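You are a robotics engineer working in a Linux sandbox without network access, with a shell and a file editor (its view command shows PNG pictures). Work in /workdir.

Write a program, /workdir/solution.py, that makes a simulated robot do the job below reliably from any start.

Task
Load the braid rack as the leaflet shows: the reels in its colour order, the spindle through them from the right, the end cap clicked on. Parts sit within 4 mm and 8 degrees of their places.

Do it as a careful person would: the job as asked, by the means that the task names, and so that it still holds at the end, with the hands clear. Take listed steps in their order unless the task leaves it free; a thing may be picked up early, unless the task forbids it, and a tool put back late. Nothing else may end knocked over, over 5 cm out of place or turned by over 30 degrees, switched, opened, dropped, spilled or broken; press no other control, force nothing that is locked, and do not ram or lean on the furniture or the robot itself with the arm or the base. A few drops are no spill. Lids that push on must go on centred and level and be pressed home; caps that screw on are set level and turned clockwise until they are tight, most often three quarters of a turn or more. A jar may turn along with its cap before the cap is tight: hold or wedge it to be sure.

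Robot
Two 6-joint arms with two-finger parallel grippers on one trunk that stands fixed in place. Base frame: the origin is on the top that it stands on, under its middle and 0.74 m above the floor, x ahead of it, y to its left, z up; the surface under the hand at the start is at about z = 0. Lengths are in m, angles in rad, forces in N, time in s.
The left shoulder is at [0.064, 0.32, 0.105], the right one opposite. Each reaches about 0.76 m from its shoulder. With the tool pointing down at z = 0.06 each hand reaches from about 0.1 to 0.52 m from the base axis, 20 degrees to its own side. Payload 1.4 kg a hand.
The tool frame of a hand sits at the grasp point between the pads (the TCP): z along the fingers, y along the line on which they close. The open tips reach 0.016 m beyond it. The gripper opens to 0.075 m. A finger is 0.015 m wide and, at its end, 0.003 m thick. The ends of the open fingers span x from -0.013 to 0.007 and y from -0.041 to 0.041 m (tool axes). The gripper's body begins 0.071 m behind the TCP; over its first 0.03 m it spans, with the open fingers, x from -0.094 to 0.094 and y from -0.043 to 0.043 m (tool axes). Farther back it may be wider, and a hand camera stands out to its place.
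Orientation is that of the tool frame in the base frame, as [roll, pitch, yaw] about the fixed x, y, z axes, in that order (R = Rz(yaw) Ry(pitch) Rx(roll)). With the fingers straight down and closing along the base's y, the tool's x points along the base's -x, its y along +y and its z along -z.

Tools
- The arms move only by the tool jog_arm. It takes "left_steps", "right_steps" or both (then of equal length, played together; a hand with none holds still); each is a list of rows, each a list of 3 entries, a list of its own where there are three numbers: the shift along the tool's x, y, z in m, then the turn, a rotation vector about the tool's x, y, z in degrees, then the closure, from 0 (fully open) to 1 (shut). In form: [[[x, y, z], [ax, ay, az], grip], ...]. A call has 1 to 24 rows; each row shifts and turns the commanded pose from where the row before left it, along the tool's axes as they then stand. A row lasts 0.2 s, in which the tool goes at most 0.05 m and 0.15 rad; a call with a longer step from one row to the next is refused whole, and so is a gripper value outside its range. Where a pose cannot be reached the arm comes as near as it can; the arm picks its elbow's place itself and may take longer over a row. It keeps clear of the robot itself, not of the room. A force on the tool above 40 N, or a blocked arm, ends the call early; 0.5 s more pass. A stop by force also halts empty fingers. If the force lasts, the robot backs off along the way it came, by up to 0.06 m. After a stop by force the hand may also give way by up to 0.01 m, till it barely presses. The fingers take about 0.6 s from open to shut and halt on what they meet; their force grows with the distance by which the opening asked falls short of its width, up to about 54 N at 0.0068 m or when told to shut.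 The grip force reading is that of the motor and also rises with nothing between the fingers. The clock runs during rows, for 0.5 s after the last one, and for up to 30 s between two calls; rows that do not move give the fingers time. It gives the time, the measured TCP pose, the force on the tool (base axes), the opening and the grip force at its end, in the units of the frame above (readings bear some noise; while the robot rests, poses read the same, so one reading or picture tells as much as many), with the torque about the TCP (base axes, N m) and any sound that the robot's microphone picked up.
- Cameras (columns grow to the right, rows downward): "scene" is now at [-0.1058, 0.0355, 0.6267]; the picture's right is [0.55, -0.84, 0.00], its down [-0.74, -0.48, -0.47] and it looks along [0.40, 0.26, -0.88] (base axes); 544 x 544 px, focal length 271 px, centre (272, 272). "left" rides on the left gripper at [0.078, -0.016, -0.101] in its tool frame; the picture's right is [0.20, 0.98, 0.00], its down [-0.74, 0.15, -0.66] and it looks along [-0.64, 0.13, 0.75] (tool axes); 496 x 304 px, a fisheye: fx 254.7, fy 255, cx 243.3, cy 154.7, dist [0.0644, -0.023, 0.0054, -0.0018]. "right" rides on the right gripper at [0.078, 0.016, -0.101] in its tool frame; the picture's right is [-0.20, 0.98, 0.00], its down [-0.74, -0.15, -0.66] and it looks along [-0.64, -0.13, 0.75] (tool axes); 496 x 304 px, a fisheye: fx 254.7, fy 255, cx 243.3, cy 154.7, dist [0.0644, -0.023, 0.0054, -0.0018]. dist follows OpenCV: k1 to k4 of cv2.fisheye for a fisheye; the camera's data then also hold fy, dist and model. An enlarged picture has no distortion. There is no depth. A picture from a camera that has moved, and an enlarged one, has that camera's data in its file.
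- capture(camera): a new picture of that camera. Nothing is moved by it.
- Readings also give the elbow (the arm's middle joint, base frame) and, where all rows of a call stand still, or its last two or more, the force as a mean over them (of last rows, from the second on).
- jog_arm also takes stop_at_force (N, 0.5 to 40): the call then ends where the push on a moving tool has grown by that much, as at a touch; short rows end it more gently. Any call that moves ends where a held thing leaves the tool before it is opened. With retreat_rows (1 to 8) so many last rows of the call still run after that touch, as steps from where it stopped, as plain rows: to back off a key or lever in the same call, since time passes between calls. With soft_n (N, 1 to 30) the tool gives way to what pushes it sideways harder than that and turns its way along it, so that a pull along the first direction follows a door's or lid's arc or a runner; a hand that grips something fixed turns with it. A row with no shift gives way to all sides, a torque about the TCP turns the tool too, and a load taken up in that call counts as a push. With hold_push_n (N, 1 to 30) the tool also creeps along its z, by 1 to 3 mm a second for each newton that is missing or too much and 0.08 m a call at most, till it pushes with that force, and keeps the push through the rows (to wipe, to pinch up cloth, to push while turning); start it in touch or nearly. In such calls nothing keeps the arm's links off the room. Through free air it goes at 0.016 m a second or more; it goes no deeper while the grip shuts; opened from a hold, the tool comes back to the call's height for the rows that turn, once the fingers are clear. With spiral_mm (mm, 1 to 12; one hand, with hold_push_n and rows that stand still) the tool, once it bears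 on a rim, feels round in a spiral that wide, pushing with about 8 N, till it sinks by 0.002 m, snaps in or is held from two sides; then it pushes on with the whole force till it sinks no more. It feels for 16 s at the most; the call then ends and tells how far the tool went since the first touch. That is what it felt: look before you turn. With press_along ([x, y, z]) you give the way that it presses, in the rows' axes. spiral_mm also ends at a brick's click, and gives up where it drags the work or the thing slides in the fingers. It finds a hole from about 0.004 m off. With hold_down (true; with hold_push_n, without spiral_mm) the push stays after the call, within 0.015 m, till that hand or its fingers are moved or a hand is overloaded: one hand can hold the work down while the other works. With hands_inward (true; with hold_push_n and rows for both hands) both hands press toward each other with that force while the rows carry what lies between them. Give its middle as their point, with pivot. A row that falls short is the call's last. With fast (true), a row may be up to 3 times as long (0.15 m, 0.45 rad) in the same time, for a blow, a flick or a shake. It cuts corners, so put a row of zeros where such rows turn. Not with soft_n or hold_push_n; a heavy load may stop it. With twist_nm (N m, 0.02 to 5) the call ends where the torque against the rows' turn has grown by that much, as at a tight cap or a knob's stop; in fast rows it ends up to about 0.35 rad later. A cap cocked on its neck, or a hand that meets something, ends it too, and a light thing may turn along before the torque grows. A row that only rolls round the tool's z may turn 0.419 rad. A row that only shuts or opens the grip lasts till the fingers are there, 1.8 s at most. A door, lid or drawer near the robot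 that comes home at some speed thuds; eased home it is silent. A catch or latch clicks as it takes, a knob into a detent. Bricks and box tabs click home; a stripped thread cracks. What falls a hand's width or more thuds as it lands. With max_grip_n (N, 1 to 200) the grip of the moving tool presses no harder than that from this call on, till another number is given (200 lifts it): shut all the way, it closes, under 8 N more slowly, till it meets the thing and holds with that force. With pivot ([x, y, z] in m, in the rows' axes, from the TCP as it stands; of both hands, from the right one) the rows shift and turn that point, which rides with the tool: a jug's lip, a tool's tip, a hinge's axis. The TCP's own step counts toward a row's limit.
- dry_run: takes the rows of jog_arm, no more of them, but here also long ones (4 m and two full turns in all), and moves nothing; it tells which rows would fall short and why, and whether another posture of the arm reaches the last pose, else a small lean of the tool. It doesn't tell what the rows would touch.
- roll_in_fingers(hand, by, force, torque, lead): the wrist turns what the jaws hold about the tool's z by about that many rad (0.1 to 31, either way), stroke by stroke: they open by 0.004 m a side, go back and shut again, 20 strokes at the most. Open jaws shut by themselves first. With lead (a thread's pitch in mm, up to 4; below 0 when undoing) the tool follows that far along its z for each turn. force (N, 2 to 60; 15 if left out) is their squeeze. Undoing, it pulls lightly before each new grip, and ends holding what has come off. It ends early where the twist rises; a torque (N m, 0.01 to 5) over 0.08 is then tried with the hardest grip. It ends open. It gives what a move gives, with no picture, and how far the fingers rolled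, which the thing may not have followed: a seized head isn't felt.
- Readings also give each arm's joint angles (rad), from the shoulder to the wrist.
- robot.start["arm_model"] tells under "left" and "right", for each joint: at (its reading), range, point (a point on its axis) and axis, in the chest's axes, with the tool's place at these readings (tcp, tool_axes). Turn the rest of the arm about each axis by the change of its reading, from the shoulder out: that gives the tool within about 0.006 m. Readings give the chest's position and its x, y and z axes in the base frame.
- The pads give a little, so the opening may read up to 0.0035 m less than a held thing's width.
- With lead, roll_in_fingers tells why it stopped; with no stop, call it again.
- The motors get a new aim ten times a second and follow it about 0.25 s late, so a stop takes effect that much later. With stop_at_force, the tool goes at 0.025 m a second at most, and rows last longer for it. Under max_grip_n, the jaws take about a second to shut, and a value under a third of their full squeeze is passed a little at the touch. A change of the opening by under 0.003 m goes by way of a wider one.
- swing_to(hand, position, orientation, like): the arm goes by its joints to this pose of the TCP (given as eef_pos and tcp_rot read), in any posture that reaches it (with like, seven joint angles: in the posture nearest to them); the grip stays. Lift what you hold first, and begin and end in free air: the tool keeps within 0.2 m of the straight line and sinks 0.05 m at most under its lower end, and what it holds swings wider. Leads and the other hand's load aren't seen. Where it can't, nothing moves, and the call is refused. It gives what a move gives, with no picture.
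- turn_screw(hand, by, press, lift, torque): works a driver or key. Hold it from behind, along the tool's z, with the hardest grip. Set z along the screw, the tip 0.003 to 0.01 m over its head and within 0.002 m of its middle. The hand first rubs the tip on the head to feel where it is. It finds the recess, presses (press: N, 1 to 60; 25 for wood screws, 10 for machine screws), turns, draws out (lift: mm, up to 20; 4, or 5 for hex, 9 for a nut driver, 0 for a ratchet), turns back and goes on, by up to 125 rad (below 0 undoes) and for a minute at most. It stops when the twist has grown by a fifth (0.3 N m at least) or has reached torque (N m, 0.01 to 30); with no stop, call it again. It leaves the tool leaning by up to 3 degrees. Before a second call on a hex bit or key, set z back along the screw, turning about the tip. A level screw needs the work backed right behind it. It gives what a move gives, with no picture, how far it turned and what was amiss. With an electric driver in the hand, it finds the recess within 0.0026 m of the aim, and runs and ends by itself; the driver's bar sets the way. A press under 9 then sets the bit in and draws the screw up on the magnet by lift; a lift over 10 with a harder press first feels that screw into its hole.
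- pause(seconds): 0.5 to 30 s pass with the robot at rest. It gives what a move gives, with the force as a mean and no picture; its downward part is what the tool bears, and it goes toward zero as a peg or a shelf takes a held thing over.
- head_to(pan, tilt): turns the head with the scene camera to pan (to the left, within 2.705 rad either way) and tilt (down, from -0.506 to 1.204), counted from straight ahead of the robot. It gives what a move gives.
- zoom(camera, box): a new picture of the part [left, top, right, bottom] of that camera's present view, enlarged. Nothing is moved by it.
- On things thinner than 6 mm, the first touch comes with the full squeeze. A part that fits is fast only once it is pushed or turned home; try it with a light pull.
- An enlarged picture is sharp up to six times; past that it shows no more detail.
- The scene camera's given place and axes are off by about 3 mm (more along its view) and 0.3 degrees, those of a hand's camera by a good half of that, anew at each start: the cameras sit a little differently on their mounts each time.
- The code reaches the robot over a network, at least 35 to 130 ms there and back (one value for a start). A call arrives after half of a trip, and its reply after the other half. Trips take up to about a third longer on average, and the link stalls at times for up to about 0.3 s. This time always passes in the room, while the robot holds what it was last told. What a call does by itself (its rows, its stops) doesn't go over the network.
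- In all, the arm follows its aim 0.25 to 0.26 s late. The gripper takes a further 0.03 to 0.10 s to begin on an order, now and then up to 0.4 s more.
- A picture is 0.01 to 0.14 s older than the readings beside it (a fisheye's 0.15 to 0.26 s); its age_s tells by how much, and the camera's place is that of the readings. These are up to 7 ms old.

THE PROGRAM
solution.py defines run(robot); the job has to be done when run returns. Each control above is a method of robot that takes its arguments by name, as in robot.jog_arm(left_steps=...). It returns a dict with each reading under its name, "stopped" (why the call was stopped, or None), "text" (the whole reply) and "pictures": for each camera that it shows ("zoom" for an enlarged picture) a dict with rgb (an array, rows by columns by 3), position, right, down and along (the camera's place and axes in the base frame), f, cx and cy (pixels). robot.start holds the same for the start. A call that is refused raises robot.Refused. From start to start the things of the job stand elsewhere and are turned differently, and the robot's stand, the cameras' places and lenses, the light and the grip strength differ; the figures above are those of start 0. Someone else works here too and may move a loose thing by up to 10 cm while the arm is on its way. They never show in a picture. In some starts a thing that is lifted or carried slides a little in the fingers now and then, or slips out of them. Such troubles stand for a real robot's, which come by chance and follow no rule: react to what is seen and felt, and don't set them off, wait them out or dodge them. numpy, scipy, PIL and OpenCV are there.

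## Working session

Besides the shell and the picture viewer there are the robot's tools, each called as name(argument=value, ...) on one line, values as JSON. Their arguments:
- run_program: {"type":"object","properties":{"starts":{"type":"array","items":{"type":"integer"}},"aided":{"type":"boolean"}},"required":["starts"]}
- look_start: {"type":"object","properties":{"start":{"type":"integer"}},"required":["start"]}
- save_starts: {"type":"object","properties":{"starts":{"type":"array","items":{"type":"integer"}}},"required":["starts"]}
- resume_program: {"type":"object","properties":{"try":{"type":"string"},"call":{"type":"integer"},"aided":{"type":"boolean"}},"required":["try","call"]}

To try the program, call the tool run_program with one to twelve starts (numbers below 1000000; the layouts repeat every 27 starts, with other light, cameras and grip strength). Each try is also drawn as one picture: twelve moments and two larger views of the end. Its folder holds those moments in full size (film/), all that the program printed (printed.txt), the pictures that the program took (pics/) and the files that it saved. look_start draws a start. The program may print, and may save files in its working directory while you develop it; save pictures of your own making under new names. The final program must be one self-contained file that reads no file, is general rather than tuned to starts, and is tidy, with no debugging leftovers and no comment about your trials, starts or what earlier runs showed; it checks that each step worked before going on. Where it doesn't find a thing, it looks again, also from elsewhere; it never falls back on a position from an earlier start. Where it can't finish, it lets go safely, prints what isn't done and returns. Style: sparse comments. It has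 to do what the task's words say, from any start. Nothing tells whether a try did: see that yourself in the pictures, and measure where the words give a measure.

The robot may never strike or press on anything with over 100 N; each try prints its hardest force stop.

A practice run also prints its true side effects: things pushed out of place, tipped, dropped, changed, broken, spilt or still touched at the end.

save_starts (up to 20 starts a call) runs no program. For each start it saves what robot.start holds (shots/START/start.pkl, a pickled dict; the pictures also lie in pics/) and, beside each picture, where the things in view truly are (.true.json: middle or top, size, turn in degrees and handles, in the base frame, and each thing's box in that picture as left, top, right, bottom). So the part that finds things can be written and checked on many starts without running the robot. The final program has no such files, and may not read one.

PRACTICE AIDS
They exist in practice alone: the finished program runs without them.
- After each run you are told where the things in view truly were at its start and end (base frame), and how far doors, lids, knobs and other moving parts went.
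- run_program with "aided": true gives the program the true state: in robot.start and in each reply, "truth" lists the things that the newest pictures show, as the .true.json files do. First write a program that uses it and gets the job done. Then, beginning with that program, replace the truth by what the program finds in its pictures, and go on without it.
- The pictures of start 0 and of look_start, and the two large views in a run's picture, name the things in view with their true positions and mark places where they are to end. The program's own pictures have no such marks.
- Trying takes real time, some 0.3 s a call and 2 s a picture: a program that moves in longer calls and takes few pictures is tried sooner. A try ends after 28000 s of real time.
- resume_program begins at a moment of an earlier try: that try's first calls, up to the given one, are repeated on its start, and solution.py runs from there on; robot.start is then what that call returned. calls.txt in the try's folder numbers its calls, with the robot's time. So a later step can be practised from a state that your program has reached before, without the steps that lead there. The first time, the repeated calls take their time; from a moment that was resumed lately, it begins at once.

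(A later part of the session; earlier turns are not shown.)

```bash
cd /workdir; dev/sg.sh 036_start107 0 3000 'DROPPED' | tail -2; n=$(grep -n 'checkpoint cap' runs/036_start107/log.txt | cut -d: -f1); dev/sg.sh 036_start107 $n $((n+400)) 'truth.*cap' | head -5; echo; a=$(grep -n 'lies badly' runs/036_start106/log.txt | head -1| cut -d: -f1); dev/sg.sh 036_start106 $((a-16)) $((a+75)) 'PICK|PLAN|TROUBLE|set_grip<pick|fit.*reel.*see_held|truth|STOPPED|HOLD'
```

```text
502:DROPPED at [253.8 -74.5 59.2]
702:DROPPED at [258.5 380.7 67.4]
678:truth 478 (end cap, (0.255, 0.386, 0.112), 0, 90)
685:truth 482 (end cap, (0.256, 0.387, 0.112), 0, 90)
710:truth 504 (end cap, (-0.133, 0.834, -0.728), 0, 90) (steel spindle, (0.26, 0.246, 0.057), 0, 90)

293:PLAN base 10.9 of 1152 in 1.0s grip [0 0 0] z [0 66.9 -74.3] y [100 -0 0] [0.0, 0.0, 0.0]
294:PICK blue [342.4 377.8 33.1] ax[-24.8 89.3] tool z [52.2 -53.2 -66.6] y [70.7 70.7 -1.1]
306:217 l set_grip<pick tcp[343.7 386.7 28.7] lag[-0.6 1.4 -0.1] F[1.1 0.4 -0.1] gap 53.3
307:TROUBLE it lies badly fetch<load_reel
310:truth 220 (reel, (0.345, 0.384, 0.113), -91.0, 1)
311:fit108 reel call220 share 0.68 sup 64 d[0.7 -0.8 -1.6 -0.5 -0 0.4] at [351.4 381 113.3] ax[-74.8 -89.4]
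313:PLAN base 1.6 of 48 in 1.8s grip [263.1 28 46.9] z [-0.4 0.2 100] y [-70.8 -70.6 -0.1] [0.0, 0.0, 0.0]
315:TROUBLE stopped in row 9 (left hand): the held thing left the tool; the commanded pose is now the measured one follow
316:228 l travel<go_over<put_down tcp[339.7 272.2 120.5] lag[-0.3 0 0.2] F[-1.3 -0.3 -1] gap 0.0 STOPPED
320:truth 232 (reel, (0.337, 0.328, 0.025), -109.0, 0)
325:PLAN base 11.4 of 1152 in 12.9s grip [0 4 0] z [0 -74.3 -66.9] y [-100 0 0] [1.2, 0.0, 0.0]
326:PICK blue [334.1 324.5 31.9] ax[142.7 89.5] tool z [67.3 0.6 -73.9] y [-0 100 0.8]
337:246 l set_grip<pick tcp[333.7 329.7 37.6] lag[-0.4 0.1 -1] F[-3.8 0 3.1] gap 52.6
338:TROUBLE it lies badly fetch<load_reel
341:truth 249 (reel, (0.338, 0.329, 0.11), -108.0, 0)
342:fit117 reel call249 share 0.81 sup 108 d[-1.5 -3.3 -2 -0.5 -0 -0] at [342.9 330.1 110.6] ax[110.1 89.8]
344:PLAN base 0.6 of 48 in 0.8s grip [259.1 -29 47] z [-0.4 0.2 100] y [50.1 86.5 -0] [0.0, 0.0, 0.0]
346:truth 255 (reel, (0.26, -0.027, 0.119), 0, 88)
347:fit119 reel call255 share 0.89 sup 119 d[-0 -0 0 0.3 -0 -0.1] at [262.6 -29.2 124.4] ax[-30.7 1.2]
362:truth 268 (reel, (0.26, -0.029, 0.039), 0, 90)
365:PLAN base 2.7 of 4582 in 4.2s grip [0 -3 -3] z [0 20.8 -97.8] y [-100 0 0] [0.0, 0.0, 0.0]
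366:PICK blue [259.7 -33.2 46.3] ax[-30 -1.1] tool z [-11.4 -19.7 -97.4] y [86.6 -50 0]
379:286 l set_grip<pick tcp[267.8 -22.7 48.2] lag[0.3 -2.1 0.8] F[-0.5 -0.5 -0.1] gap 52.7
382:TROUBLE stopped in row 20 (left hand): the held thing left the tool; the commanded pose is now the measured one follow
383:289 l travel<go_over<fetch tcp[256.5 87.2 130.6] lag[-0.4 -0.4 0] F[-0.6 -1.3 -0.8] gap 0.0 STOPPED
```

```bash
cd /workdir; for r in 036_start106 034_start109; do a=$(grep -n 'grip missed' runs/$r/log.txt | head -1| cut -d: -f1); dev/sg.sh $r $((a-17)) $((a+16)) 'PICK|PLAN|TROUBLE|set_grip<pick|move<pick|fit.*cap.*pick|truth.*cap|STOPPED|HOLD|False'; echo; done
```

```text
953:PLAN base 0.0 of 681 in 0.1s grip [0 2 0] z [0 -17.4 -98.5] y [-100 0 0] [2.7, 0.0, 0.0]
954:PICK cap [154.7 450.2 31.2] ax[-0.1 0.5] tool z [-0 -16.5 -98.6] y [-100 0.1 0]
956:fit309 cap call653 share 0.78 sup 86 d[1.5 -1.7 -0.6 -0 -0 0.2] at [156.2 448.5 30.7] ax[0.1 0.5]
957:fit310 cap call653 share 0.71 sup 79 d[0.1 -0.3 1.2 -0.3 -0 -0.1] at [156.3 448.2 31.9] ax[0 0.1]
958:654 l move<pick tcp[156.1 448.9 67.9] lag[-0.1 0.6 -1.8] F[0.4 -1.1 0.7] gap 45.7
961:fit311 cap call656 share 0.69 sup 76 d[0.4 0.3 -0.1 -0.1 -0 -0.1] at [156.7 448.5 31.7] ax[-0 0]
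962:657 l move<pick tcp[156.7 447.7 43.3] lag[-0.2 1.9 -2.3] F[-0.3 -0.3 0] gap 45.7
965:659 l set_grip<pick tcp[156.9 449 40.6] lag[0.2 1.7 -1.4] F[0.6 -2.8 -0.5] gap 31.4
966:660 l set_grip<pick tcp[157 449.7 40] lag[-0.3 1.2 -0.8] F[0.3 0.4 1.2] gap 45.5
967:TROUBLE the grip missed it pick<pick<fetch
973:PLAN base 4.0 of 681 in 0.2s grip [0 2 2] z [0 -17.4 -98.5] y [-100 0 0] [2.2, 0.0, 0.0]
974:PICK cap [155.8 447.7 32.3] ax[0.1 -0.1] tool z [-25.5 -17.5 -95.1] y [-96.6 -0.1 25.9]
976:fit314 cap call667 share 0.76 sup 85 d[-1.3 2.8 -1.1 0.6 -0 0.1] at [154.5 450.5 31.3] ax[0.1 0.6]
977:fit315 cap call667 share 0.71 sup 79 d[0.1 -0.2 0.7 -0 0 -0] at [154.6 450.3 32] ax[0.1 0.6]
978:668 l move<pick tcp[163.3 448.5 69.3] lag[0.3 2.1 -1.9] F[0.5 0 0.2] gap 45.5
981:fit316 cap call670 share 0.71 sup 79 d[0.9 -1 0.6 -0.2 0 -0.5] at [155.6 449.3 32.6] ax[-0.4 0.4]
982:671 l move<pick tcp[159.4 449.5 46.3] lag[-0.5 0.8 -2.9] F[0.4 0 1.1] gap 45.5

871:PLAN base 0.0 of 681 in 2.5s grip [0 2 0] z [0 -17.4 -98.5] y [-100 0 0] [16.5, 0.0, 0.0]
872:PICK cap [251.7 417.3 20.8] ax[-2.5 0.1] tool z [-0.7 -17.2 -98.5] y [-99.9 4.3 0]
874:fit292 cap call552 share 0.67 sup 74 d[-2.2 -1.2 0.1 -0.3 0 -0.6] at [249.5 416.2 20.8] ax[-3.1 -0.2]
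875:fit293 cap call552 share 0.67 sup 74 d[0 -0.2 0.8 0.2 0 0] at [249.5 416 21.6] ax[-3.1 0]
876:553 l move<pick tcp[247.8 418.1 57] lag[2.1 -1.3 -1.1] F[0.1 1.2 0.6] gap 46.0
879:fit294 cap call555 share 0.68 sup 74 d[0.1 -0.3 0 0 -0 0.1] at [249.7 415.7 21.7] ax[-3 0]
880:556 l move<pick tcp[248.6 416.4 32] lag[1.3 0.2 -0.9] F[0.4 -0.1 1.5] gap 46.0
883:558 l set_grip<pick tcp[253.1 416.5 30.2] lag[-2.9 1.1 0.1] F[0.9 -3.1 -3.2] gap 29.5
884:559 l set_grip<pick tcp[252.8 416.2 30.4] lag[-1.1 0.2 0.2] F[-0.1 -0.1 -0.2] gap 45.6
885:TROUBLE the grip missed it pick<pick<fetch
888:truth 562 (reel, (0.258, 0.282, 0.057), 0, 90) (reel, (0.258, 0.313, 0.057), 0, 90) (end cap, (0.251, 0.413, 0.024), 0, 90) (steel spindle, (0.259, 0.
891:PLAN base 5.8 of 681 in 0.1s grip [0 2 3.5] z [0 -17.4 -98.5] y [-100 0 0] [2.5, 0.0, 0.0]
892:PICK cap [248.2 414.2 21.9] ax[-1.9 0.5] tool z [24.9 -17.4 -95.3] y [-96.5 3.5 -25.9]
894:fit297 cap call564 share 0.74 sup 82 d[1.9 2 -1.3 0.2 0 0.3] at [250.2 416.1 20.6] ax[-1.7 0.6]
895:fit298 cap call564 share 0.64 sup 71 d[-0.1 -0 0.3 0.2 0 0] at [250.1 416.1 20.9] ax[-1.6 0.8]
896:565 l move<pick tcp[238.8 417.4 58.9] lag[1.5 0 -1.6] F[0.6 -0.4 1.3] gap 45.6
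899:fit299 cap call567 share 0.62 sup 69 d[-1.2 0.3 0.4 -0.1 -0 0.3] at [248.9 416.5 21.3] ax[-1.3 0.7]
900:568 l move<pick tcp[243.1 416.3 35.7] lag[2.2 1.6 -2.1] F[0.1 -0.1 0.5] gap 45.6
```

```bash
cd /workdir; wc -l dev/p*.py dev/x1*.py; cat dev/build.sh
```

```text
  281 dev/p1_geom.py
  157 dev/p2_vision.py
  256 dev/p3_arm.py
   78 dev/p4_find.py
  654 dev/p5_job.py
  110 dev/p9_debug.py
   14 dev/pts.py
   17 dev/x1.py
   10 dev/x10.py
    7 dev/x11.py
   32 dev/x12.py
   16 dev/x13.py
    6 dev/x14.py
   29 dev/x15.py
 1667 total
#!/bin/sh
cd /workdir/dev && cat p1_geom.py p2_vision.py p3_arm.py p4_find.py p5_job.py "$@" > ../solution.py && python3 -m py_compile ../solution.py && wc -l ../solution.py
```

```bash
cd /workdir; sed -n 1,420p dev/p5_job.py
```

```text
# ---------------------------------------------------------------- the parts and how they are held

TIP, MOUTH = EY * SPINDLE_HALF, -EY * CAP_HALF
FLIP, ACROSS = frame(R=rot(EZ * np.pi)), frame(R=rot(EZ * np.pi / 2))
SPARE = 22 * MM


def grip_on(tilt, place=0.0, height=0.0):
    """The tool in a part's frame: jaws across its axis, camera on its -y side, fingers leaning toward +y."""
    R = np.c_[-EY, -EX, -EZ] @ rot(-tilt * DEG * EY)
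    return frame(EY * place + EZ * height - R @ PAD, R)


def makeshifts(place):
    """Grips, each with a cost, that serve to take up a part that lies badly and set it down again."""
    return [(10 + 0.02 * abs(tilt) + 0.1 * abs(y) + 0.1 * z, side @ grip_on(tilt, (side[1, 1] * place + y) * MM, z * MM))
            for side in (np.eye(4), FLIP) for tilt in (-48, -42, -30, -15, 0, 15, 30, 42, 48)
            for y in (-4, 0, 4) for z in (0, 3)]


def width_of(name, grip):
    return 2 * REEL_HALF if abs(grip[1, 1]) > 0.7 else KINDS[name].width


def way_in(tool):
    """The side from which the open fingers come to a pose: as near to above as they can."""
    return unit(EZ - tool[:3, 1] * tool[2, 1])


def trace(*corners):
    return np.vstack([np.linspace(a, b, 14) for a, b in zip(corners, corners[1:])]) * MM


FINGER_INSIDE = trace((7, 2, -64), (6.7, 0, 16), (-5.9, 0, 16), (-42.5, 1.3, -28), (-94, 2, -62), (-94, 2, -76))
FINGER_OUTSIDE = trace((7, 23, -50), (6.7, 3, 16), (-5.9, 3, 16), (-42.5, 8, -28), (-94, 24, -62), (-94, 24, -76))
CAMERA_CASE = np.array(list(itertools.product((-21, 0, 21), (-21, 0, 21), (2, -23)))) * MM


def hand_points(arm, width):
    """Points on the camera's case and on the fingers, as they hold a thing this wide and open round it."""
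    inside, outside = FINGER_INSIDE + EY * (width / 2 - 1 * MM), FINGER_OUTSIDE + EY * (width + SPARE) / 2
    finger = np.vstack([inside, (inside + outside) / 2, outside])
    return np.vstack([finger, finger * (1, -1, 1), apply(arm.mount, CAMERA_CASE)])


def best_of(options, *reckonings, most=np.inf):
    """The cheapest choice of (cost, choice) pairs; the reckonings add to a cost and are made only where that matters."""
    best = None
    for cost, choice in sorted(options, key=lambda option: option[0]):
        for reckon in reckonings:
            cost += reckon(*choice) if cost < most else 0
        if cost < most:
            most, best = cost, choice
    return best


# patch: what it shows from above; heights, yaws, tilts: how it may lie, first of all and else; doubt: of such a guess;
# least: the share of its edges that must show where it is expected; width, force, grips, makeshifts: how it is held.
Kind = collections.namedtuple('Kind', 'shape patch heights yaws tilts doubt least width force grips makeshifts rest',
                              defaults=[None] * 6)
KINDS = dict.fromkeys(COLOURS, Kind(
    REEL, (0.04, 0.04), (0.029, 0.013, 0.047, 0.066, 0.085), range(0, 180, 30), (0, 30, -30, 60, -60, 90),
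    ((10, 10, 8), (2, 0.1, 12)), 0.55, 2 * REEL_RADIUS, 30,
    [(0.3 * abs(y) + 0.03 * abs(tilt - 10) + 0.4 * (z + 6), grip_on(tilt, y * MM, z * MM))
     for tilt in range(-3, 28, 3) for y in range(-4, 3) for z in (-6, -3, 0)],
    makeshifts(0) + [(10 + 0.1 * z, ACROSS @ grip_on(0, 0, z * MM)) for z in (6, 14)], RAILS))
KINDS['cap'] = Kind(
    CAP, (0.024, 0.024), (0.019, 0.046, 0.08), range(0, 360, 30), (0, 45, -45, 90, -90),
    (8, (2, 0.1, 12)), 0.4, 24 * MM, 200,
    [(1.2 * z, grip_on(-10, 2 * MM, z * MM)) for z in (0, 2, 3.5)], makeshifts(0), CAP_REST)
KINDS['spindle'] = Kind(
    SPINDLE, (0.008, 0.19), (0.022, 0.008, 0.045), (0, 180), (0, 7, -7),
    ((4, 14, 6), (2, 0.1, 2)), 0.3, 24 * MM, 200,
    [(0.5 * (z + 4), grip_on(28, 10 * MM - SPINDLE_HALF, z * MM)) for z in (-4, -2, 0, 2)],
    makeshifts(12 - SPINDLE_HALF / MM), SPINDLE_RESTS)
KINDS['rack'] = Kind(RACK, (0.09, 0.18), (0.025,), (0,), (0,), (7, (0.2, 0.2, 3)))


def stances(name, spot, yaw, eye, tumbled):
    """The poses in which a part may lie that shows, from the eye, at a spot, and the doubt of each."""
    kind, count = KINDS[name], None if tumbled else 1
    places = [spot + (eye - spot) * (h - kind.heights[0]) / (eye - spot)[2] for h in kind.heights[:count]]
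    turns = [rot(EZ * (yaw + a * DEG)) @ rot(EX * tilt * DEG)
             for tilt in kind.tilts[:count] for a in list(kind.yaws)[:1 if abs(tilt) == 90 else None]]
    middle = frame({'rack': -EZ * kind.heights[0], 'spindle': -EY * KNOB_LENGTH / 2}.get(name, 0))
    shift, (tilt, roll, turn) = kind.doubt
    return [frame(p, R) @ middle for p in places for R in turns], spread(shift, (turn if tumbled else tilt, roll, turn))


# ---------------------------------------------------------------- looking

LOOKOUTS = {'left': ((0.03, 0.2), (0.03, 0.32), (-0.07, 0.2), (-0.05, 0.36), (0.04, 0.08), (-0.07, 0.05),
                     (0.03, -0.05), (-0.05, -0.08)),
            'right': ((-0.05, -0.3), (0, -0.4), (0.05, -0.25), (-0.05, -0.15))}
STATIONS = {'left': ((-0.03, 0.115, 0), (0.03, 0.115, 20), (-0.08, 0.115, 10), (0, 0.125, 10)),
            'right': ((-0.11, 0.12, 25), (-0.19, 0.1, 25), (-0.15, 0.11, 15), (-0.22, 0.1, 35))}


class Bench:
    """What is known of the things on the board, and the ways to find it out."""

    def __init__(self, robot):
        self.robot = robot
        self.left, self.right = Arm(robot, 'left'), Arm(robot, 'right')
        self.scene = View(robot.start['pictures']['scene'])
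        self.parts, self.board, self.order = {}, {}, []

    @property
    def rack(self):
        return self.parts['rack']

    def on_rack(self, y, z):
        return self.rack @ frame((0, y, z))

    def corners(self, *names):
        return np.vstack([apply(self.parts[n], KINDS[n].shape.corners()) for n in names])

    def screen(self, view, name):
        """Tells a view what may hide this part in it, and where its camera is now thought to be."""
        view.screens = [(KINDS[n].shape, T, 0.5 * MM) for n, T in self.parts.items() if n != name]
        for arm in (self.left, self.right):
            if view.source == arm.side:
                view.pose = arm.camera
            view.screens.append((hand_shape(arm.gap), arm.tool, (1.5 if view.source == arm.side else 3) * MM))
        return view

    def look_over(self, points, border=4):
        return zoom(self.robot, 'scene', self.scene.pixel(points), border, self.scene.rgb.shape)

    def see_rack(self, arm, view):
        return arm.observe(self.screen(view, 'rack'), RACK, lambda _: self.rack, 0.35)

    def see_landmarks(self, arm):
        """Corrects an arm by the reel that lies best in its view."""
        eye = arm.camera
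        aside = {n: between(unit(T[:3, 3] - eye[:3, 3]), unit(eye[:3, 2] - 0.7 * EZ))
                 for n, T in self.parts.items() if n in COLOURS}
        if aside and min(aside.values()) < 0.35:
            name = min(aside, key=aside.get)
            view = self.screen(arm.look(self.corners(name), 50), name).shrunk(0.6)
            arm.observe(view, REEL, lambda _: self.parts[name], 0.65, spread(2, 1.5))

    def see_held(self, arm, name, fresh=False):
        """Learns from one picture how a held part sits and where the hand is; tells which of the two showed."""
        self.parts[name] = arm.part
        view = self.screen(arm.look(self.corners(name, 'rack'), 8), name)
        for doubt, least in ((spread(1, (1, 0.1, 1)), 0.6), (spread((2, 4, 4), (8, 0.1, 2)), 0.45))[fresh:]:
            arm.carry(arm.part, doubt)
            held = arm.observe(view, KINDS[name].shape, arm.part_by, least)
            if held:
                break
        self.parts[name] = arm.part
        placed = self.see_rack(arm, view)
        self.parts[name] = arm.part
        return held, placed

    def see_from_head(self, arm, name):
        """Corrects a held part's height, which the hand's camera tells least well."""
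        view = self.look_over(self.corners(name, 'rack'))
        fit = search(RACK, self.screen(view, 'rack'), [self.rack], spread((3, 3, 1), 0.3), 4, 2, 2)
        if fit.share > 0.5:
            view.pose = self.rack @ inv(fit.pose) @ view.pose
            arm.carry(arm.part, spread((0.3, 0.5, 2.5), (0.7, 0.1, 0.2)))
            arm.observe(self.screen(view, name), KINDS[name].shape, arm.part_by, 0.4)

    def measure(self, name, view, guesses, doubt, least=0.55):
        """Seeks a part near the guesses in a view and notes its pose; tells whether it was there."""
        shape, view = KINDS[name].shape, self.screen(view, name)
        if np.trace(doubt[:3, :3]) > (8 * MM) ** 2:
            coarse = view.shrunk(np.linalg.norm(guesses[0][:3, 3] - view.pose[:3, 3]) / view.f / (0.45 * MM))
            fit = search(shape, coarse, guesses, doubt, min(600 // len(guesses), 24), 10 + len(guesses) // 6)
            guesses, doubt = [fit.pose], spread(2, (1, 0.1, 2))
        fit = search(shape, view, guesses, doubt)
        if fit.share < least or fit.support < 50 * least:
            return False
        if name in COLOURS:
            uv = view.outline(REEL, fit.pose)[1]
            tint = tints(sample(view.smooth, (uv[None] + uv.mean(0)) / 2)) - self.board[view.source]
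            if likeness(tint, name).mean() < 0.25:
                return False
        self.parts[name] = fit.pose
        return True

    def overview(self, arm, level):
        """The tints, against the board's, that a camera shows on the cells of a level, and which cells it shows."""
        camera, eye = (arm.side, arm.camera[:3, 3]) if arm else ('scene', self.scene.pose[:3, 3])
        rgb = np.asarray(self.robot.capture(camera=camera)['pictures'][camera]['rgb'])

        def cells(height):
            X = TABLE + EZ * (level + height)
            uv = (arm or self.scene).pixel(X)
            seen = ((uv > 0) & (uv < rgb.shape[1::-1])).all(-1) & (unit(eye - X)[..., 2] > 0.62)
            if arm:
                seen[seen] = ~hand_shape(arm.gap).hides(*(apply(inv(arm.tool), P) for P in (eye, X[seen])), 4 * MM)
            if 'rack' in self.parts:
                seen &= apply(inv(self.rack), X)[..., 0] < 0.17
            return tints(sample(rgb, uv)), seen
        tint, seen = cells(0)
        self.board[camera] = board_tint(tint[seen])
        return camera, eye, cells

    def seek(self, names, arm=None, tumbled=False):
        """Looks for parts with a hand's camera or the head's: by colour first, then by shape in a close view."""
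        level = self.rack[2, 3] if 'rack' in self.parts else 0.01
        camera, eye, cells = self.overview(arm, level)
        for name in [n for n in names if n not in self.parts]:
            kind = KINDS[name]
            tint, seen = cells(kind.heights[0])
            for place, yaw in spots(likeness(tint - self.board[camera], name) * seen, *kind.patch):
                guesses, doubt = stances(name, place + EZ * (level + kind.heights[0]), yaw, eye, tumbled)
                points = np.vstack([apply(T, kind.shape.corners()) for T in guesses])
                if self.measure(name, arm.look(points, 15) if arm else self.look_over(points, 6), guesses, doubt):
                    break
        return all(n in self.parts for n in names)

    def survey(self, arm, names, tumbled=False, by_head=True):
        """Finds parts from the head or from where the hand is, else from above the board, stretch by stretch."""
        arm.grip = 0.0
        if by_head and self.seek(names, None, tumbled) or self.seek(names, arm, tumbled):
            return True
        for k, (x, y) in enumerate(LOOKOUTS[arm.side]):
            arm.travel(self.rack @ frame((x, y, 0.115)) @ grip_on(0))
            self.see_landmarks(arm)
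            if self.seek(names, arm, tumbled) or by_head and k % 3 == 1 and self.seek(names, None, tumbled):
                return True
        return False

    def glances(self):
        """Turns the head about, for as long as the caller asks for another view."""
        pan, tilt = self.robot.start['head pan, tilt']
        yield
        for turn, nod in ((0.5, 0), (-0.5, 0), (0, -0.3), (0, 0)):
            self.robot.head_to(pan=pan + turn, tilt=tilt + nod)
            self.scene = View(self.robot.capture(camera='scene')['pictures']['scene'])
            yield

    def find_rack(self):
        if not any(self.seek(['rack']) for _ in self.glances()):
            raise Trouble('the rack was not found')

    def check_rack(self):
        old = self.parts.pop('rack')
        if self.seek(['rack']) and np.linalg.norm(offset(old, self.rack)[:3]) > 6 * MM:
            raise Trouble('the rack has moved')
        self.parts['rack'] = old

    def read_leaflet(self):
        for _ in self.glances():
            places = printed_places(tints(self.scene.smooth) - self.board['scene'])
            for uv in sorted(places, key=lambda p: np.linalg.norm(p - self.scene.pixel(self.rack[:3, 3]))):
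                view = zoom(self.robot, 'scene', uv[None], 0.18 * self.scene.size, self.scene.rgb.shape)
                rows = colour_rows(tints(view.smooth) - self.board['scene'])
                if rows and all(row == rows[0] for row in rows):
                    self.order = rows[0]
                    return
        raise Trouble('the leaflet could not be read')

    def calibrate(self, arm):
        """Shows a hand's camera the rack from two places, and its own fingers."""
        sightings = 0
        for y, z, tilt in STATIONS[arm.side]:
            arm.travel(self.on_rack(y, z) @ grip_on(tilt))
            sightings += self.see_rack(arm, arm.look(self.corners('rack')))
            if sightings == 2:
                hand = hand_shape(arm.gap)
                arm.observe(arm.look(apply(arm.tool, hand.creases[:, :3])), hand, arm.tool_by)
                self.overview(arm, self.rack[2, 3])
                return
        raise Trouble('the %s hand does not see the rack' % arm.side)


# ---------------------------------------------------------------- handling

class Handler(Bench):
    """Takes parts up, carries them, pushes them along and sets them down."""

    def __init__(self, robot):
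        super().__init__(robot)
        self.goal, self.failures, self.bumps, self.rests = None, 0, [], {}

    def room(self, name, points):
        others = [(KINDS[n].shape, T) for n, T in self.parts.items() if n != name]
        rests = [(KINDS[n].rest, T) for n, T in self.rests.items()]
        return min(shape.distance(apply(inv(T), points)) for shape, T in others + rests)

    def crowding(self, arm, name, pose, grip):
        """The cost of the hand's want of room, if it held a part by this grip at this pose, came there and left."""
        tool = pose @ grip
        P, way = apply(tool, hand_points(arm, width_of(name, grip))), 0.025 * way_in(tool)
        swept = np.vstack([P + shift for shift in (0, way / 2, way, way + 0.018 * EZ, 0.018 * EZ, 0.036 * EZ)])
        floor = min(self.rack[2, 3], KINDS[name].shape.heights(pose).min())
        room = min(P[:, 2].min() - floor, self.room(name, swept)) / MM
        bumps = sum(np.abs(apply(tool - T, [0.04 * EY, -0.04 * EY])).max() < 8 * MM for T in self.bumps)
        toward_leaflet = apply(inv(self.rack), P)[:, 0].max() - 0.2
        return max(4 - room, 0) + 6 * max(1 - room, 0) + 8 * bumps + 100 * max(toward_leaflet, 0)

    def strain(self, arm, tool):
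        """The cost of the joints' want of leeway at and over this pose."""
        return 50 * max(0.05 - min(arm.solve(raised(tool, h))[1] for h in (0, 0.04)), 0)

    def hindrance(self, arm, name, tool):
        """The cost of the robot's being in its own way to this pose."""
        return 0 if arm.gets_to(raised(tool, self.clearance(arm, tool, name)), tool) else 50

    def depot(self, name, away, yaw=0):
        """A place for a part on the stretch of board that the spindle comes in over, which has to be clear."""
        return self.on_rack(-away, KINDS[name].width / 2) @ frame(R=rot(EZ * yaw * DEG))

    def plan(self, arm, name, goal):
        """How to turn a part's frame and how to grip it there, and whether that grip also suits the goal."""
        kind, pose = KINDS[name], self.parts[name]
        upright = inv(pose) @ axis_frame(pose[:3, 3], pose[:3, 1])
        turns = [upright @ side @ frame(R=rot(EY * roll * DEG)) for roll in range(0, 360, 15)
                 for side in (np.eye(4), FLIP)[:1 + (name in COLOURS)]]
        grips = [(cost + self.crowding(arm, name, there, grip), grip, there is goal)
                 for some, there in ((kind.grips, goal), (kind.makeshifts, self.depot(name, 1.0))) for cost, grip in some]
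        options = [(cost + 6 * abs(tool[2, 1]), (turn, grip, suits)) for cost, grip, suits in grips
                   for turn in turns for tool in [pose @ turn @ grip] if tool[2, 2] < -0.55]
        choice = best_of(options, lambda turn, grip, suits: self.crowding(arm, name, pose @ turn, grip),
                         lambda turn, grip, suits: self.strain(arm, pose @ turn @ grip),
                         lambda turn, grip, suits: self.strain(arm, goal @ grip) if suits else 0,
                         lambda turn, grip, suits: self.hindrance(arm, name, pose @ turn @ grip), most=35)
        if choice is None:
            raise Trouble('the hand cannot get at it')
        return choice

    def clearance(self, arm, tool, name=None):
        """How much higher than this the hand, and the part that it holds, pass over everything."""
        low = apply(tool, hand_points(arm, arm.gap))[:, 2].min()
        if arm.holds and name:
            low = min(low, KINDS[name].shape.heights(tool @ inv(arm.tool) @ arm.part).min())
        top = max(KINDS[n].shape.heights(T).max() for n, T in self.parts.items() if n != name)
        return max(top + 0.012, self.rack[2, 3] + 0.09) - low

    def rise(self, arm, name=None):
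        height = self.clearance(arm, arm.tool, name)
        if height > 5 * MM:
            arm.move(raised(arm.tool, height))

    def go_over(self, arm, tool, name=None, least=0.0):
        self.rise(arm, name)
        arm.travel(raised(tool, max(self.clearance(arm, tool, name), least)))

    def park(self, arm):
        goal = self.on_rack(0.25 if arm is self.left else -0.62, 0.115) @ grip_on(0)
        if np.linalg.norm(offset(arm.tool, goal)[:3]) > 0.04:
            self.rise(arm)
            arm.travel(goal)

    def release(self, arm, name=None):
        if arm.grip == 1:
            arm.set_grip(arm.gap + SPARE)
        self.rise(arm, name)

    def bring(self, arm, pose, within):
        goal = arm.tool_for(pose)
        arm.move(goal, 0.015)
        arm.settle(goal, within, apply(inv(goal), pose[:3, 3]))

    def slide(self, arm, name, pose, way, stride=5 * MM, steer=0.0):
        """Pushes a part along a way toward a pose, in short steps, till it is blocked; tells how far it fell short."""
        usual = np.clip(arm.lag(way), 1 * MM, 3 * MM)
        for step in range(40):
            short = way @ (pose[:3, 3] - arm.part[:3, 3])
            if short < 1.5 * MM or arm.lag(way) > usual + 7 * MM or -way @ arm.force > BLOCKED:
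                break
            x = offset(arm.tool, arm.tool_for(shifted(pose, -short * way)))
            x[:3] *= max(0, 1 - 0.7 * MM / np.linalg.norm(x[:3]))
            arm.play([shifted(nudged(arm.command, steer * x), way * min(short + 1 * MM, stride))], 0.006)
            if steer and step % 3 == 1:
                self.check_hold(arm, name)
        if arm.lag(way) > usual + 3 * MM:
            arm.play([shifted(arm.command, way * (usual + 2 * MM - arm.lag(way)))])
        return short

    def draw_out(self, arm, name):
        """Draws a held spindle out of the rack's holes, or the cap off its tip, if it is there."""
        end, mouth, way = (TIP, RACK_HALF, -1) if name == 'spindle' else (MOUTH, RACK_HALF + 15 * MM, 1)
        x, y, z = apply(inv(self.on_rack(0, HOLE_HEIGHT)) @ arm.part, end)
        depth = mouth + 8 * MM - way * y
        if name not in COLOURS and np.hypot(x, z) < 7 * MM and depth > 0:
            way = way * self.rack[:3, 1]
            if self.slide(arm, name, shifted(arm.part, depth * way), way, 8 * MM) > 6 * MM:
                raise Trouble('it is stuck')

    def pick(self, arm, name, turn, grip):
        kind, width, goal = KINDS[name], width_of(name, grip), self.parts[name] @ turn @ grip
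        arm.grip = 1 - (width + SPARE) / OPEN
        self.bumps.append(goal)
        self.go_over(arm, shifted(goal, 0.025 * way_in(goal)), name, 0.025)
        for height, doubt in ((0.025, spread((8, 8, 6), (3, 0.1, 4))), (0, spread(2, (1, 0.1, 1.5)))):
            view = arm.look(self.corners(name), 25)
            seen = self.measure(name, view, [self.parts[name]], doubt, kind.least)
            if not seen and (height or len(view.outline(kind.shape, self.parts[name])[0]) > 60):
                raise Trouble('it is not where it was')
            goal = shifted(self.parts[name] @ turn @ grip, height * way_in(goal))
            arm.move(goal, stop_at_force=18)
            arm.settle(goal, 1.5 * MM, PAD)
        arm.set_grip(0, max_grip_n=kind.force)
        self.parts[name] = self.parts[name] @ turn
        arm.carry(self.parts[name], spread(2, 2))
        if abs(arm.gap - width) > 4 * MM:
            arm.set_grip(width + SPARE)
            raise Trouble('the grip missed it')
        self.bumps.clear()
        self.draw_out(arm, name)

    def check_hold(self, arm, name, fresh=False):
        """Looks whether the part still sits in the fingers so that it can be brought to its goal."""
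        held, placed = self.see_held(arm, name, fresh)
        if not arm.holds or fresh and not held:
            raise Trouble('it does not show in the hand')
        grip = inv(arm.part) @ arm.tool
        if self.crowding(arm, name, self.goal, grip) + self.strain(arm, self.goal @ grip) > 10 + 3 * self.failures:
            raise Trouble('it has shifted in the fingers')
        if fresh and not placed:
            self.check_rack()
```

```bash
cd /workdir; sed -n 420,660p dev/p5_job.py
```

```text
    def fetch(self, arm, name, goal, over):
        """Takes a part up by a grip that suits its goal and carries it over a pose."""
        turn, grip, suits = self.plan(arm, name, goal)
        self.pick(arm, name, turn, grip)
        if not suits:
            raise Trouble('it lies badly')
        self.goal = goal
        self.go_over(arm, arm.tool_for(over), name)
        self.check_hold(arm, name, True)

    def put_down(self, arm, name):
        """Lays a held part on the board, turned so that it can be gripped well."""
        self.draw_out(arm, name)
        self.rise(arm, name)
        self.see_held(arm, name, True)
        kind, grip = KINDS[name], inv(arm.part) @ arm.tool
        usual, sides = min(kind.grips, key=lambda g: g[0])[1], (np.eye(4), FLIP)[:1 + (name in COLOURS)]
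        pose, = best_of([(abs(yaw) / 100 + away, (self.depot(name, away, yaw),))
                         for yaw in range(-180, 180, 15) for away in (0.22, 0.28)],
                        lambda T: self.crowding(arm, name, T, grip) + self.strain(arm, T @ grip),
                        lambda T: max(15 - self.room(name, apply(T, kind.shape.creases[:, :3])) / MM, 0),
                        lambda T: min(self.crowding(arm, name, T @ side, usual) + self.strain(arm, T @ side @ usual)
                                      for side in sides),
                        lambda T: self.hindrance(arm, name, T @ grip))
        self.bumps.append(pose @ grip)
        self.go_over(arm, arm.tool_for(pose), name)
        self.see_held(arm, name)
        self.bring(arm, raised(pose, 0.02), 2 * MM)
        if self.slide(arm, name, raised(pose, -6 * MM), -EZ, 3 * MM) > 16 * MM:
            raise Trouble('it does not reach the board')
        self.bumps.clear()
        self.parts[name] = arm.part

    def let_go(self, arm, name):
        """Empties a hand safely and lifts it clear."""
        arm.play([arm.command])
        if arm.holds and not arm.clicked:
            self.put_down(arm, name)
        self.release(arm, name)


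# ---------------------------------------------------------------- the job

AIMS = np.array([(0, 0, 0), (0, 0, 0), (0, 0, 2), (0, 0, -2), (2, 0, 0), (-2, 0, 0)]) * MM


class Job(Handler):
    def __init__(self, robot):
        super().__init__(robot)
        self.in_hand = None
        self.undone = [*COLOURS, 'spindle', 'cap']

    def sits_at(self, name, pose, within):
        """Whether a part was last seen this near a pose; a reel may lie either way round."""
        T = self.parts[name]
        cosine = T[:3, 1] @ pose[:3, 1]
        return (np.linalg.norm(T[:3, 3] - pose[:3, 3]) < within
                and (abs(cosine) if name in COLOURS else cosine) > np.cos(8 * DEG))

    def confirm(self, arm, name, pose, within):
        """Lets go of a part and looks whether it stays at its place."""
        self.parts[name] = pose
        self.release(arm, name)
        view = arm.look(self.corners(name, 'rack'), 8)
        self.see_rack(arm, view)
        if not (self.measure(name, view, [pose], spread(2, (3, 0.1, 3)), KINDS[name].least)
                and self.sits_at(name, pose, within)):
            raise Trouble('it is not seen in its place')

    def load_reel(self, arm, colour):
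        pocket = self.order.index(colour)
        seat = self.on_rack((2 - pocket) * POCKET_PITCH, SEAT_HEIGHT)
        if self.sits_at(colour, seat, 6 * MM):
            return
        aside, middle = (along(seat, y * MM) for y in {0: (-4, 0.5), 4: (2, -0.5)}.get(pocket, (-2, 0)))
        self.fetch(arm, colour, seat, aside)
        self.bring(arm, raised(aside, 0.055), 1.5 * MM)
        self.check_hold(arm, colour)
        if self.slide(arm, colour, raised(aside, 0.022), -EZ, 8 * MM, 0.5) > 6 * MM:
            raise Trouble('something is in its way')
        for y in (0, 0, 2, -2):
            self.bring(arm, raised(along(middle, y * MM), 0.0205), 0.8 * MM)
            self.check_hold(arm, colour)
            if self.slide(arm, colour, raised(along(middle, y * MM), 0.5 * MM), -EZ, 3.5 * MM, 0.5) < 8 * MM:
                return self.confirm(arm, colour, seat, 6 * MM)
        raise Trouble('it does not go into its pocket')

    def approach(self, arm, name, touch, end):
        """Brings a held part's leading end, by sight, in line with where it would touch, and 5 mm short of that."""
        way = unit(touch[:3, :3] @ end)
        self.bring(arm, shifted(touch, -0.016 * way), 1.5 * MM)
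        self.check_hold(arm, name)
        self.slide(arm, name, shifted(touch, -0.005 * way), way, 10 * MM, 0.5)
        for step in range(6):
            if step % 2 == 0:
                self.check_hold(arm, name)
                self.see_from_head(arm, name)
            miss = apply(touch, end) - apply(arm.part, end)
            miss -= way * (way @ miss)
            if np.linalg.norm(miss) > 0.9 * MM:
                arm.nudge(0.8 * miss, apply(inv(arm.tool) @ arm.part, end))
            elif step % 2 == 0:
                return

    def thread_spindle(self, arm, name):
        """Pushes the spindle through the rack as far as the fingers on its knob have room."""
        way, through = self.rack[:3, 1], self.on_rack(SPINDLE_HOME - 5 * MM, HOLE_HEIGHT)
        if self.sits_at(name, through, 7 * MM):
            return
        entry, hole = self.on_rack(-RACK_HALF - SPINDLE_HALF, HOLE_HEIGHT), self.on_rack(-RACK_INSIDE, HOLE_HEIGHT)
        self.fetch(arm, name, through, along(entry, -0.02))
        for aim in AIMS:
            self.approach(arm, name, entry @ frame(aim), TIP)
            if self.slide(arm, name, along(entry, 0.01), way) < 4 * MM:
                break
        else:
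            raise Trouble('it does not enter the rack')
        for aim in AIMS[1:]:
            lean = hole @ frame(R=rot(np.cross(EY, aim) / RACK_INSIDE / 1.5)) @ inv(hole)
            legs = ((lean @ along(through, -0.029), lean[:3, :3] @ way, 10 * MM, 0.5),
                    (along(through, -0.015), way, 4 * MM), (through, way, 7 * MM, 0.5))
            if all(self.slide(arm, name, *leg) < 4 * MM for leg in legs):
                return self.confirm(arm, name, through, 7 * MM)
            self.slide(arm, name, along(arm.part, -0.02), -way)
        raise Trouble('it does not go through')

    def back_up_spindle(self):
        """Sets the right hand's shut fingers behind the knob."""
        arm, stop = self.right, grip_on(36, -SPINDLE_HALF - 7 * MM, -3 * MM)
        behind = self.on_rack(SPINDLE_HOME - 0.022, HOLE_HEIGHT)
        arm.set_grip(0)
        self.go_over(arm, behind @ stop)
        arm.carry(arm.tool @ inv(stop), spread(0, 0))
        for height in (0.025, 0):
            self.see_rack(arm, arm.look(self.corners('rack')))
            self.bring(arm, raised(behind, height), 1.5 * MM)

    def span(self):
        """How far the held cap is from the middle of the spindle that the right hand backs."""
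        return self.rack[:3, 1] @ (self.left.part[:3, 3] - self.right.part[:3, 3])

    def squeeze(self):
        """Presses cap and spindle together, harder and harder till the cap clicks, then eases off."""
        axis, before = self.rack[:3, 1], self.span()
        aims = {arm: arm.per_newton(way, arm.part[:3, 3]) for arm, way in ((self.left, -axis), (self.right, axis))}

        def push(*forces):
            follow(self.robot.jog_arm(**{arm.side + '_steps': arm.rows([aim(f) for f in forces], 0.05)
                                         for arm, aim in aims.items()}), *aims)
        for force in (4, 8, 11, 14, 16, 18, 20, 22):
            push(force, force, force)
            if self.left.clicked or before - self.span() > 15 * MM:
                break
        push(*np.linspace(force, 0, 7)[1:], 0)

    def fit_cap(self, arm, name):
        way, home = self.rack[:3, 1], self.on_rack(CAP_HOME, HOLE_HEIGHT - 0.4 * MM)
        touch, spindle = along(home, 13 * MM), self.on_rack(SPINDLE_HOME, HOLE_HEIGHT)
        if not arm.clicked:
            self.fetch(arm, name, home, along(touch, 0.016))
            self.back_up_spindle()
            for aim in AIMS:
                self.slide(self.right, 'spindle', along(spindle, 1 * MM), way)
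                self.parts['spindle'] = spindle
                self.approach(arm, name, touch @ frame(aim), MOUTH)
                self.slide(arm, name, along(home, 2 * MM), -way)
                self.right.take(arm.reply)
                if self.span() < SPINDLE_HALF + 5 * MM and not arm.clicked:
                    self.squeeze()
                if arm.clicked or self.slide(arm, name, along(touch, 0.008), way) > 4 * MM:
                    break
            self.right.play([shifted(self.right.command, -0.015 * way)], 0.01)
        if not arm.clicked:
            raise Trouble('it was not heard to click on')
        self.confirm(arm, name, home, 5 * MM)

    def find_again(self, arm, name):
        """Looks for a part where it was last, then all over the board."""
        last = self.parts.pop(name, None)
        if last is not None:
            points = apply(last, KINDS[name].shape.corners())
            if self.measure(name, arm.look(points, 25), [last], spread(8, (6, 0.1, 6))):
                return
        if not self.survey(arm, [name], self.failures > 0, self.failures % 3 < 2):
            raise Trouble('it was not found')

    def attempt(self, arm, name, step):
        """Does a step with one part; after a failure the part is set down, sought anew and tried again."""
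        self.in_hand = arm, name
        for self.failures in range(10):
            try:
                self.park(self.right if arm is self.left else self.left)
                if self.failures:
                    self.let_go(arm, name)
                if self.failures or name not in self.parts:
                    self.find_again(arm, name)
                step(arm, name)
                return self.undone.remove(name)
            except (Trouble, self.robot.Refused) as trouble:
                reason = trouble
        raise Trouble('%s: %s' % (name, reason))

    def work(self):
        self.find_rack()
        self.read_leaflet()
        self.calibrate(self.right)
        self.survey(self.right, ['spindle'])
        self.park(self.right)
        self.calibrate(self.left)
        self.survey(self.left, [*COLOURS, 'cap'])
        self.rests = {n: axis_frame(T[:3, 3], T[:3, 1]) for n, T in self.parts.items() if n != 'rack'}
        for colour in self.order:
            self.attempt(self.left, colour, self.load_reel)
        self.attempt(self.right, 'spindle', self.thread_spindle)
        self.attempt(self.left, 'cap', self.fit_cap)

    def finish(self):
        """Leaves both hands empty and clear, whatever became of the job."""
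        if self.in_hand is None:
            return
        arm, name = self.in_hand
        other = self.right if arm is self.left else self.left
        for step, *args in ((self.park, other), (self.let_go, arm, name), (self.release, arm, name), (self.park, arm)):
            with contextlib.suppress(Trouble, self.robot.Refused):
                step(*args)


def run(robot):
    job = Job(robot)
    try:
        job.work()
    except (Trouble, robot.Refused, np.linalg.LinAlgError) as trouble:
        print('Not done: %s (%s)' % (', '.join(n + ' reel' if n in COLOURS else n for n in job.undone), trouble))
    job.finish()
```

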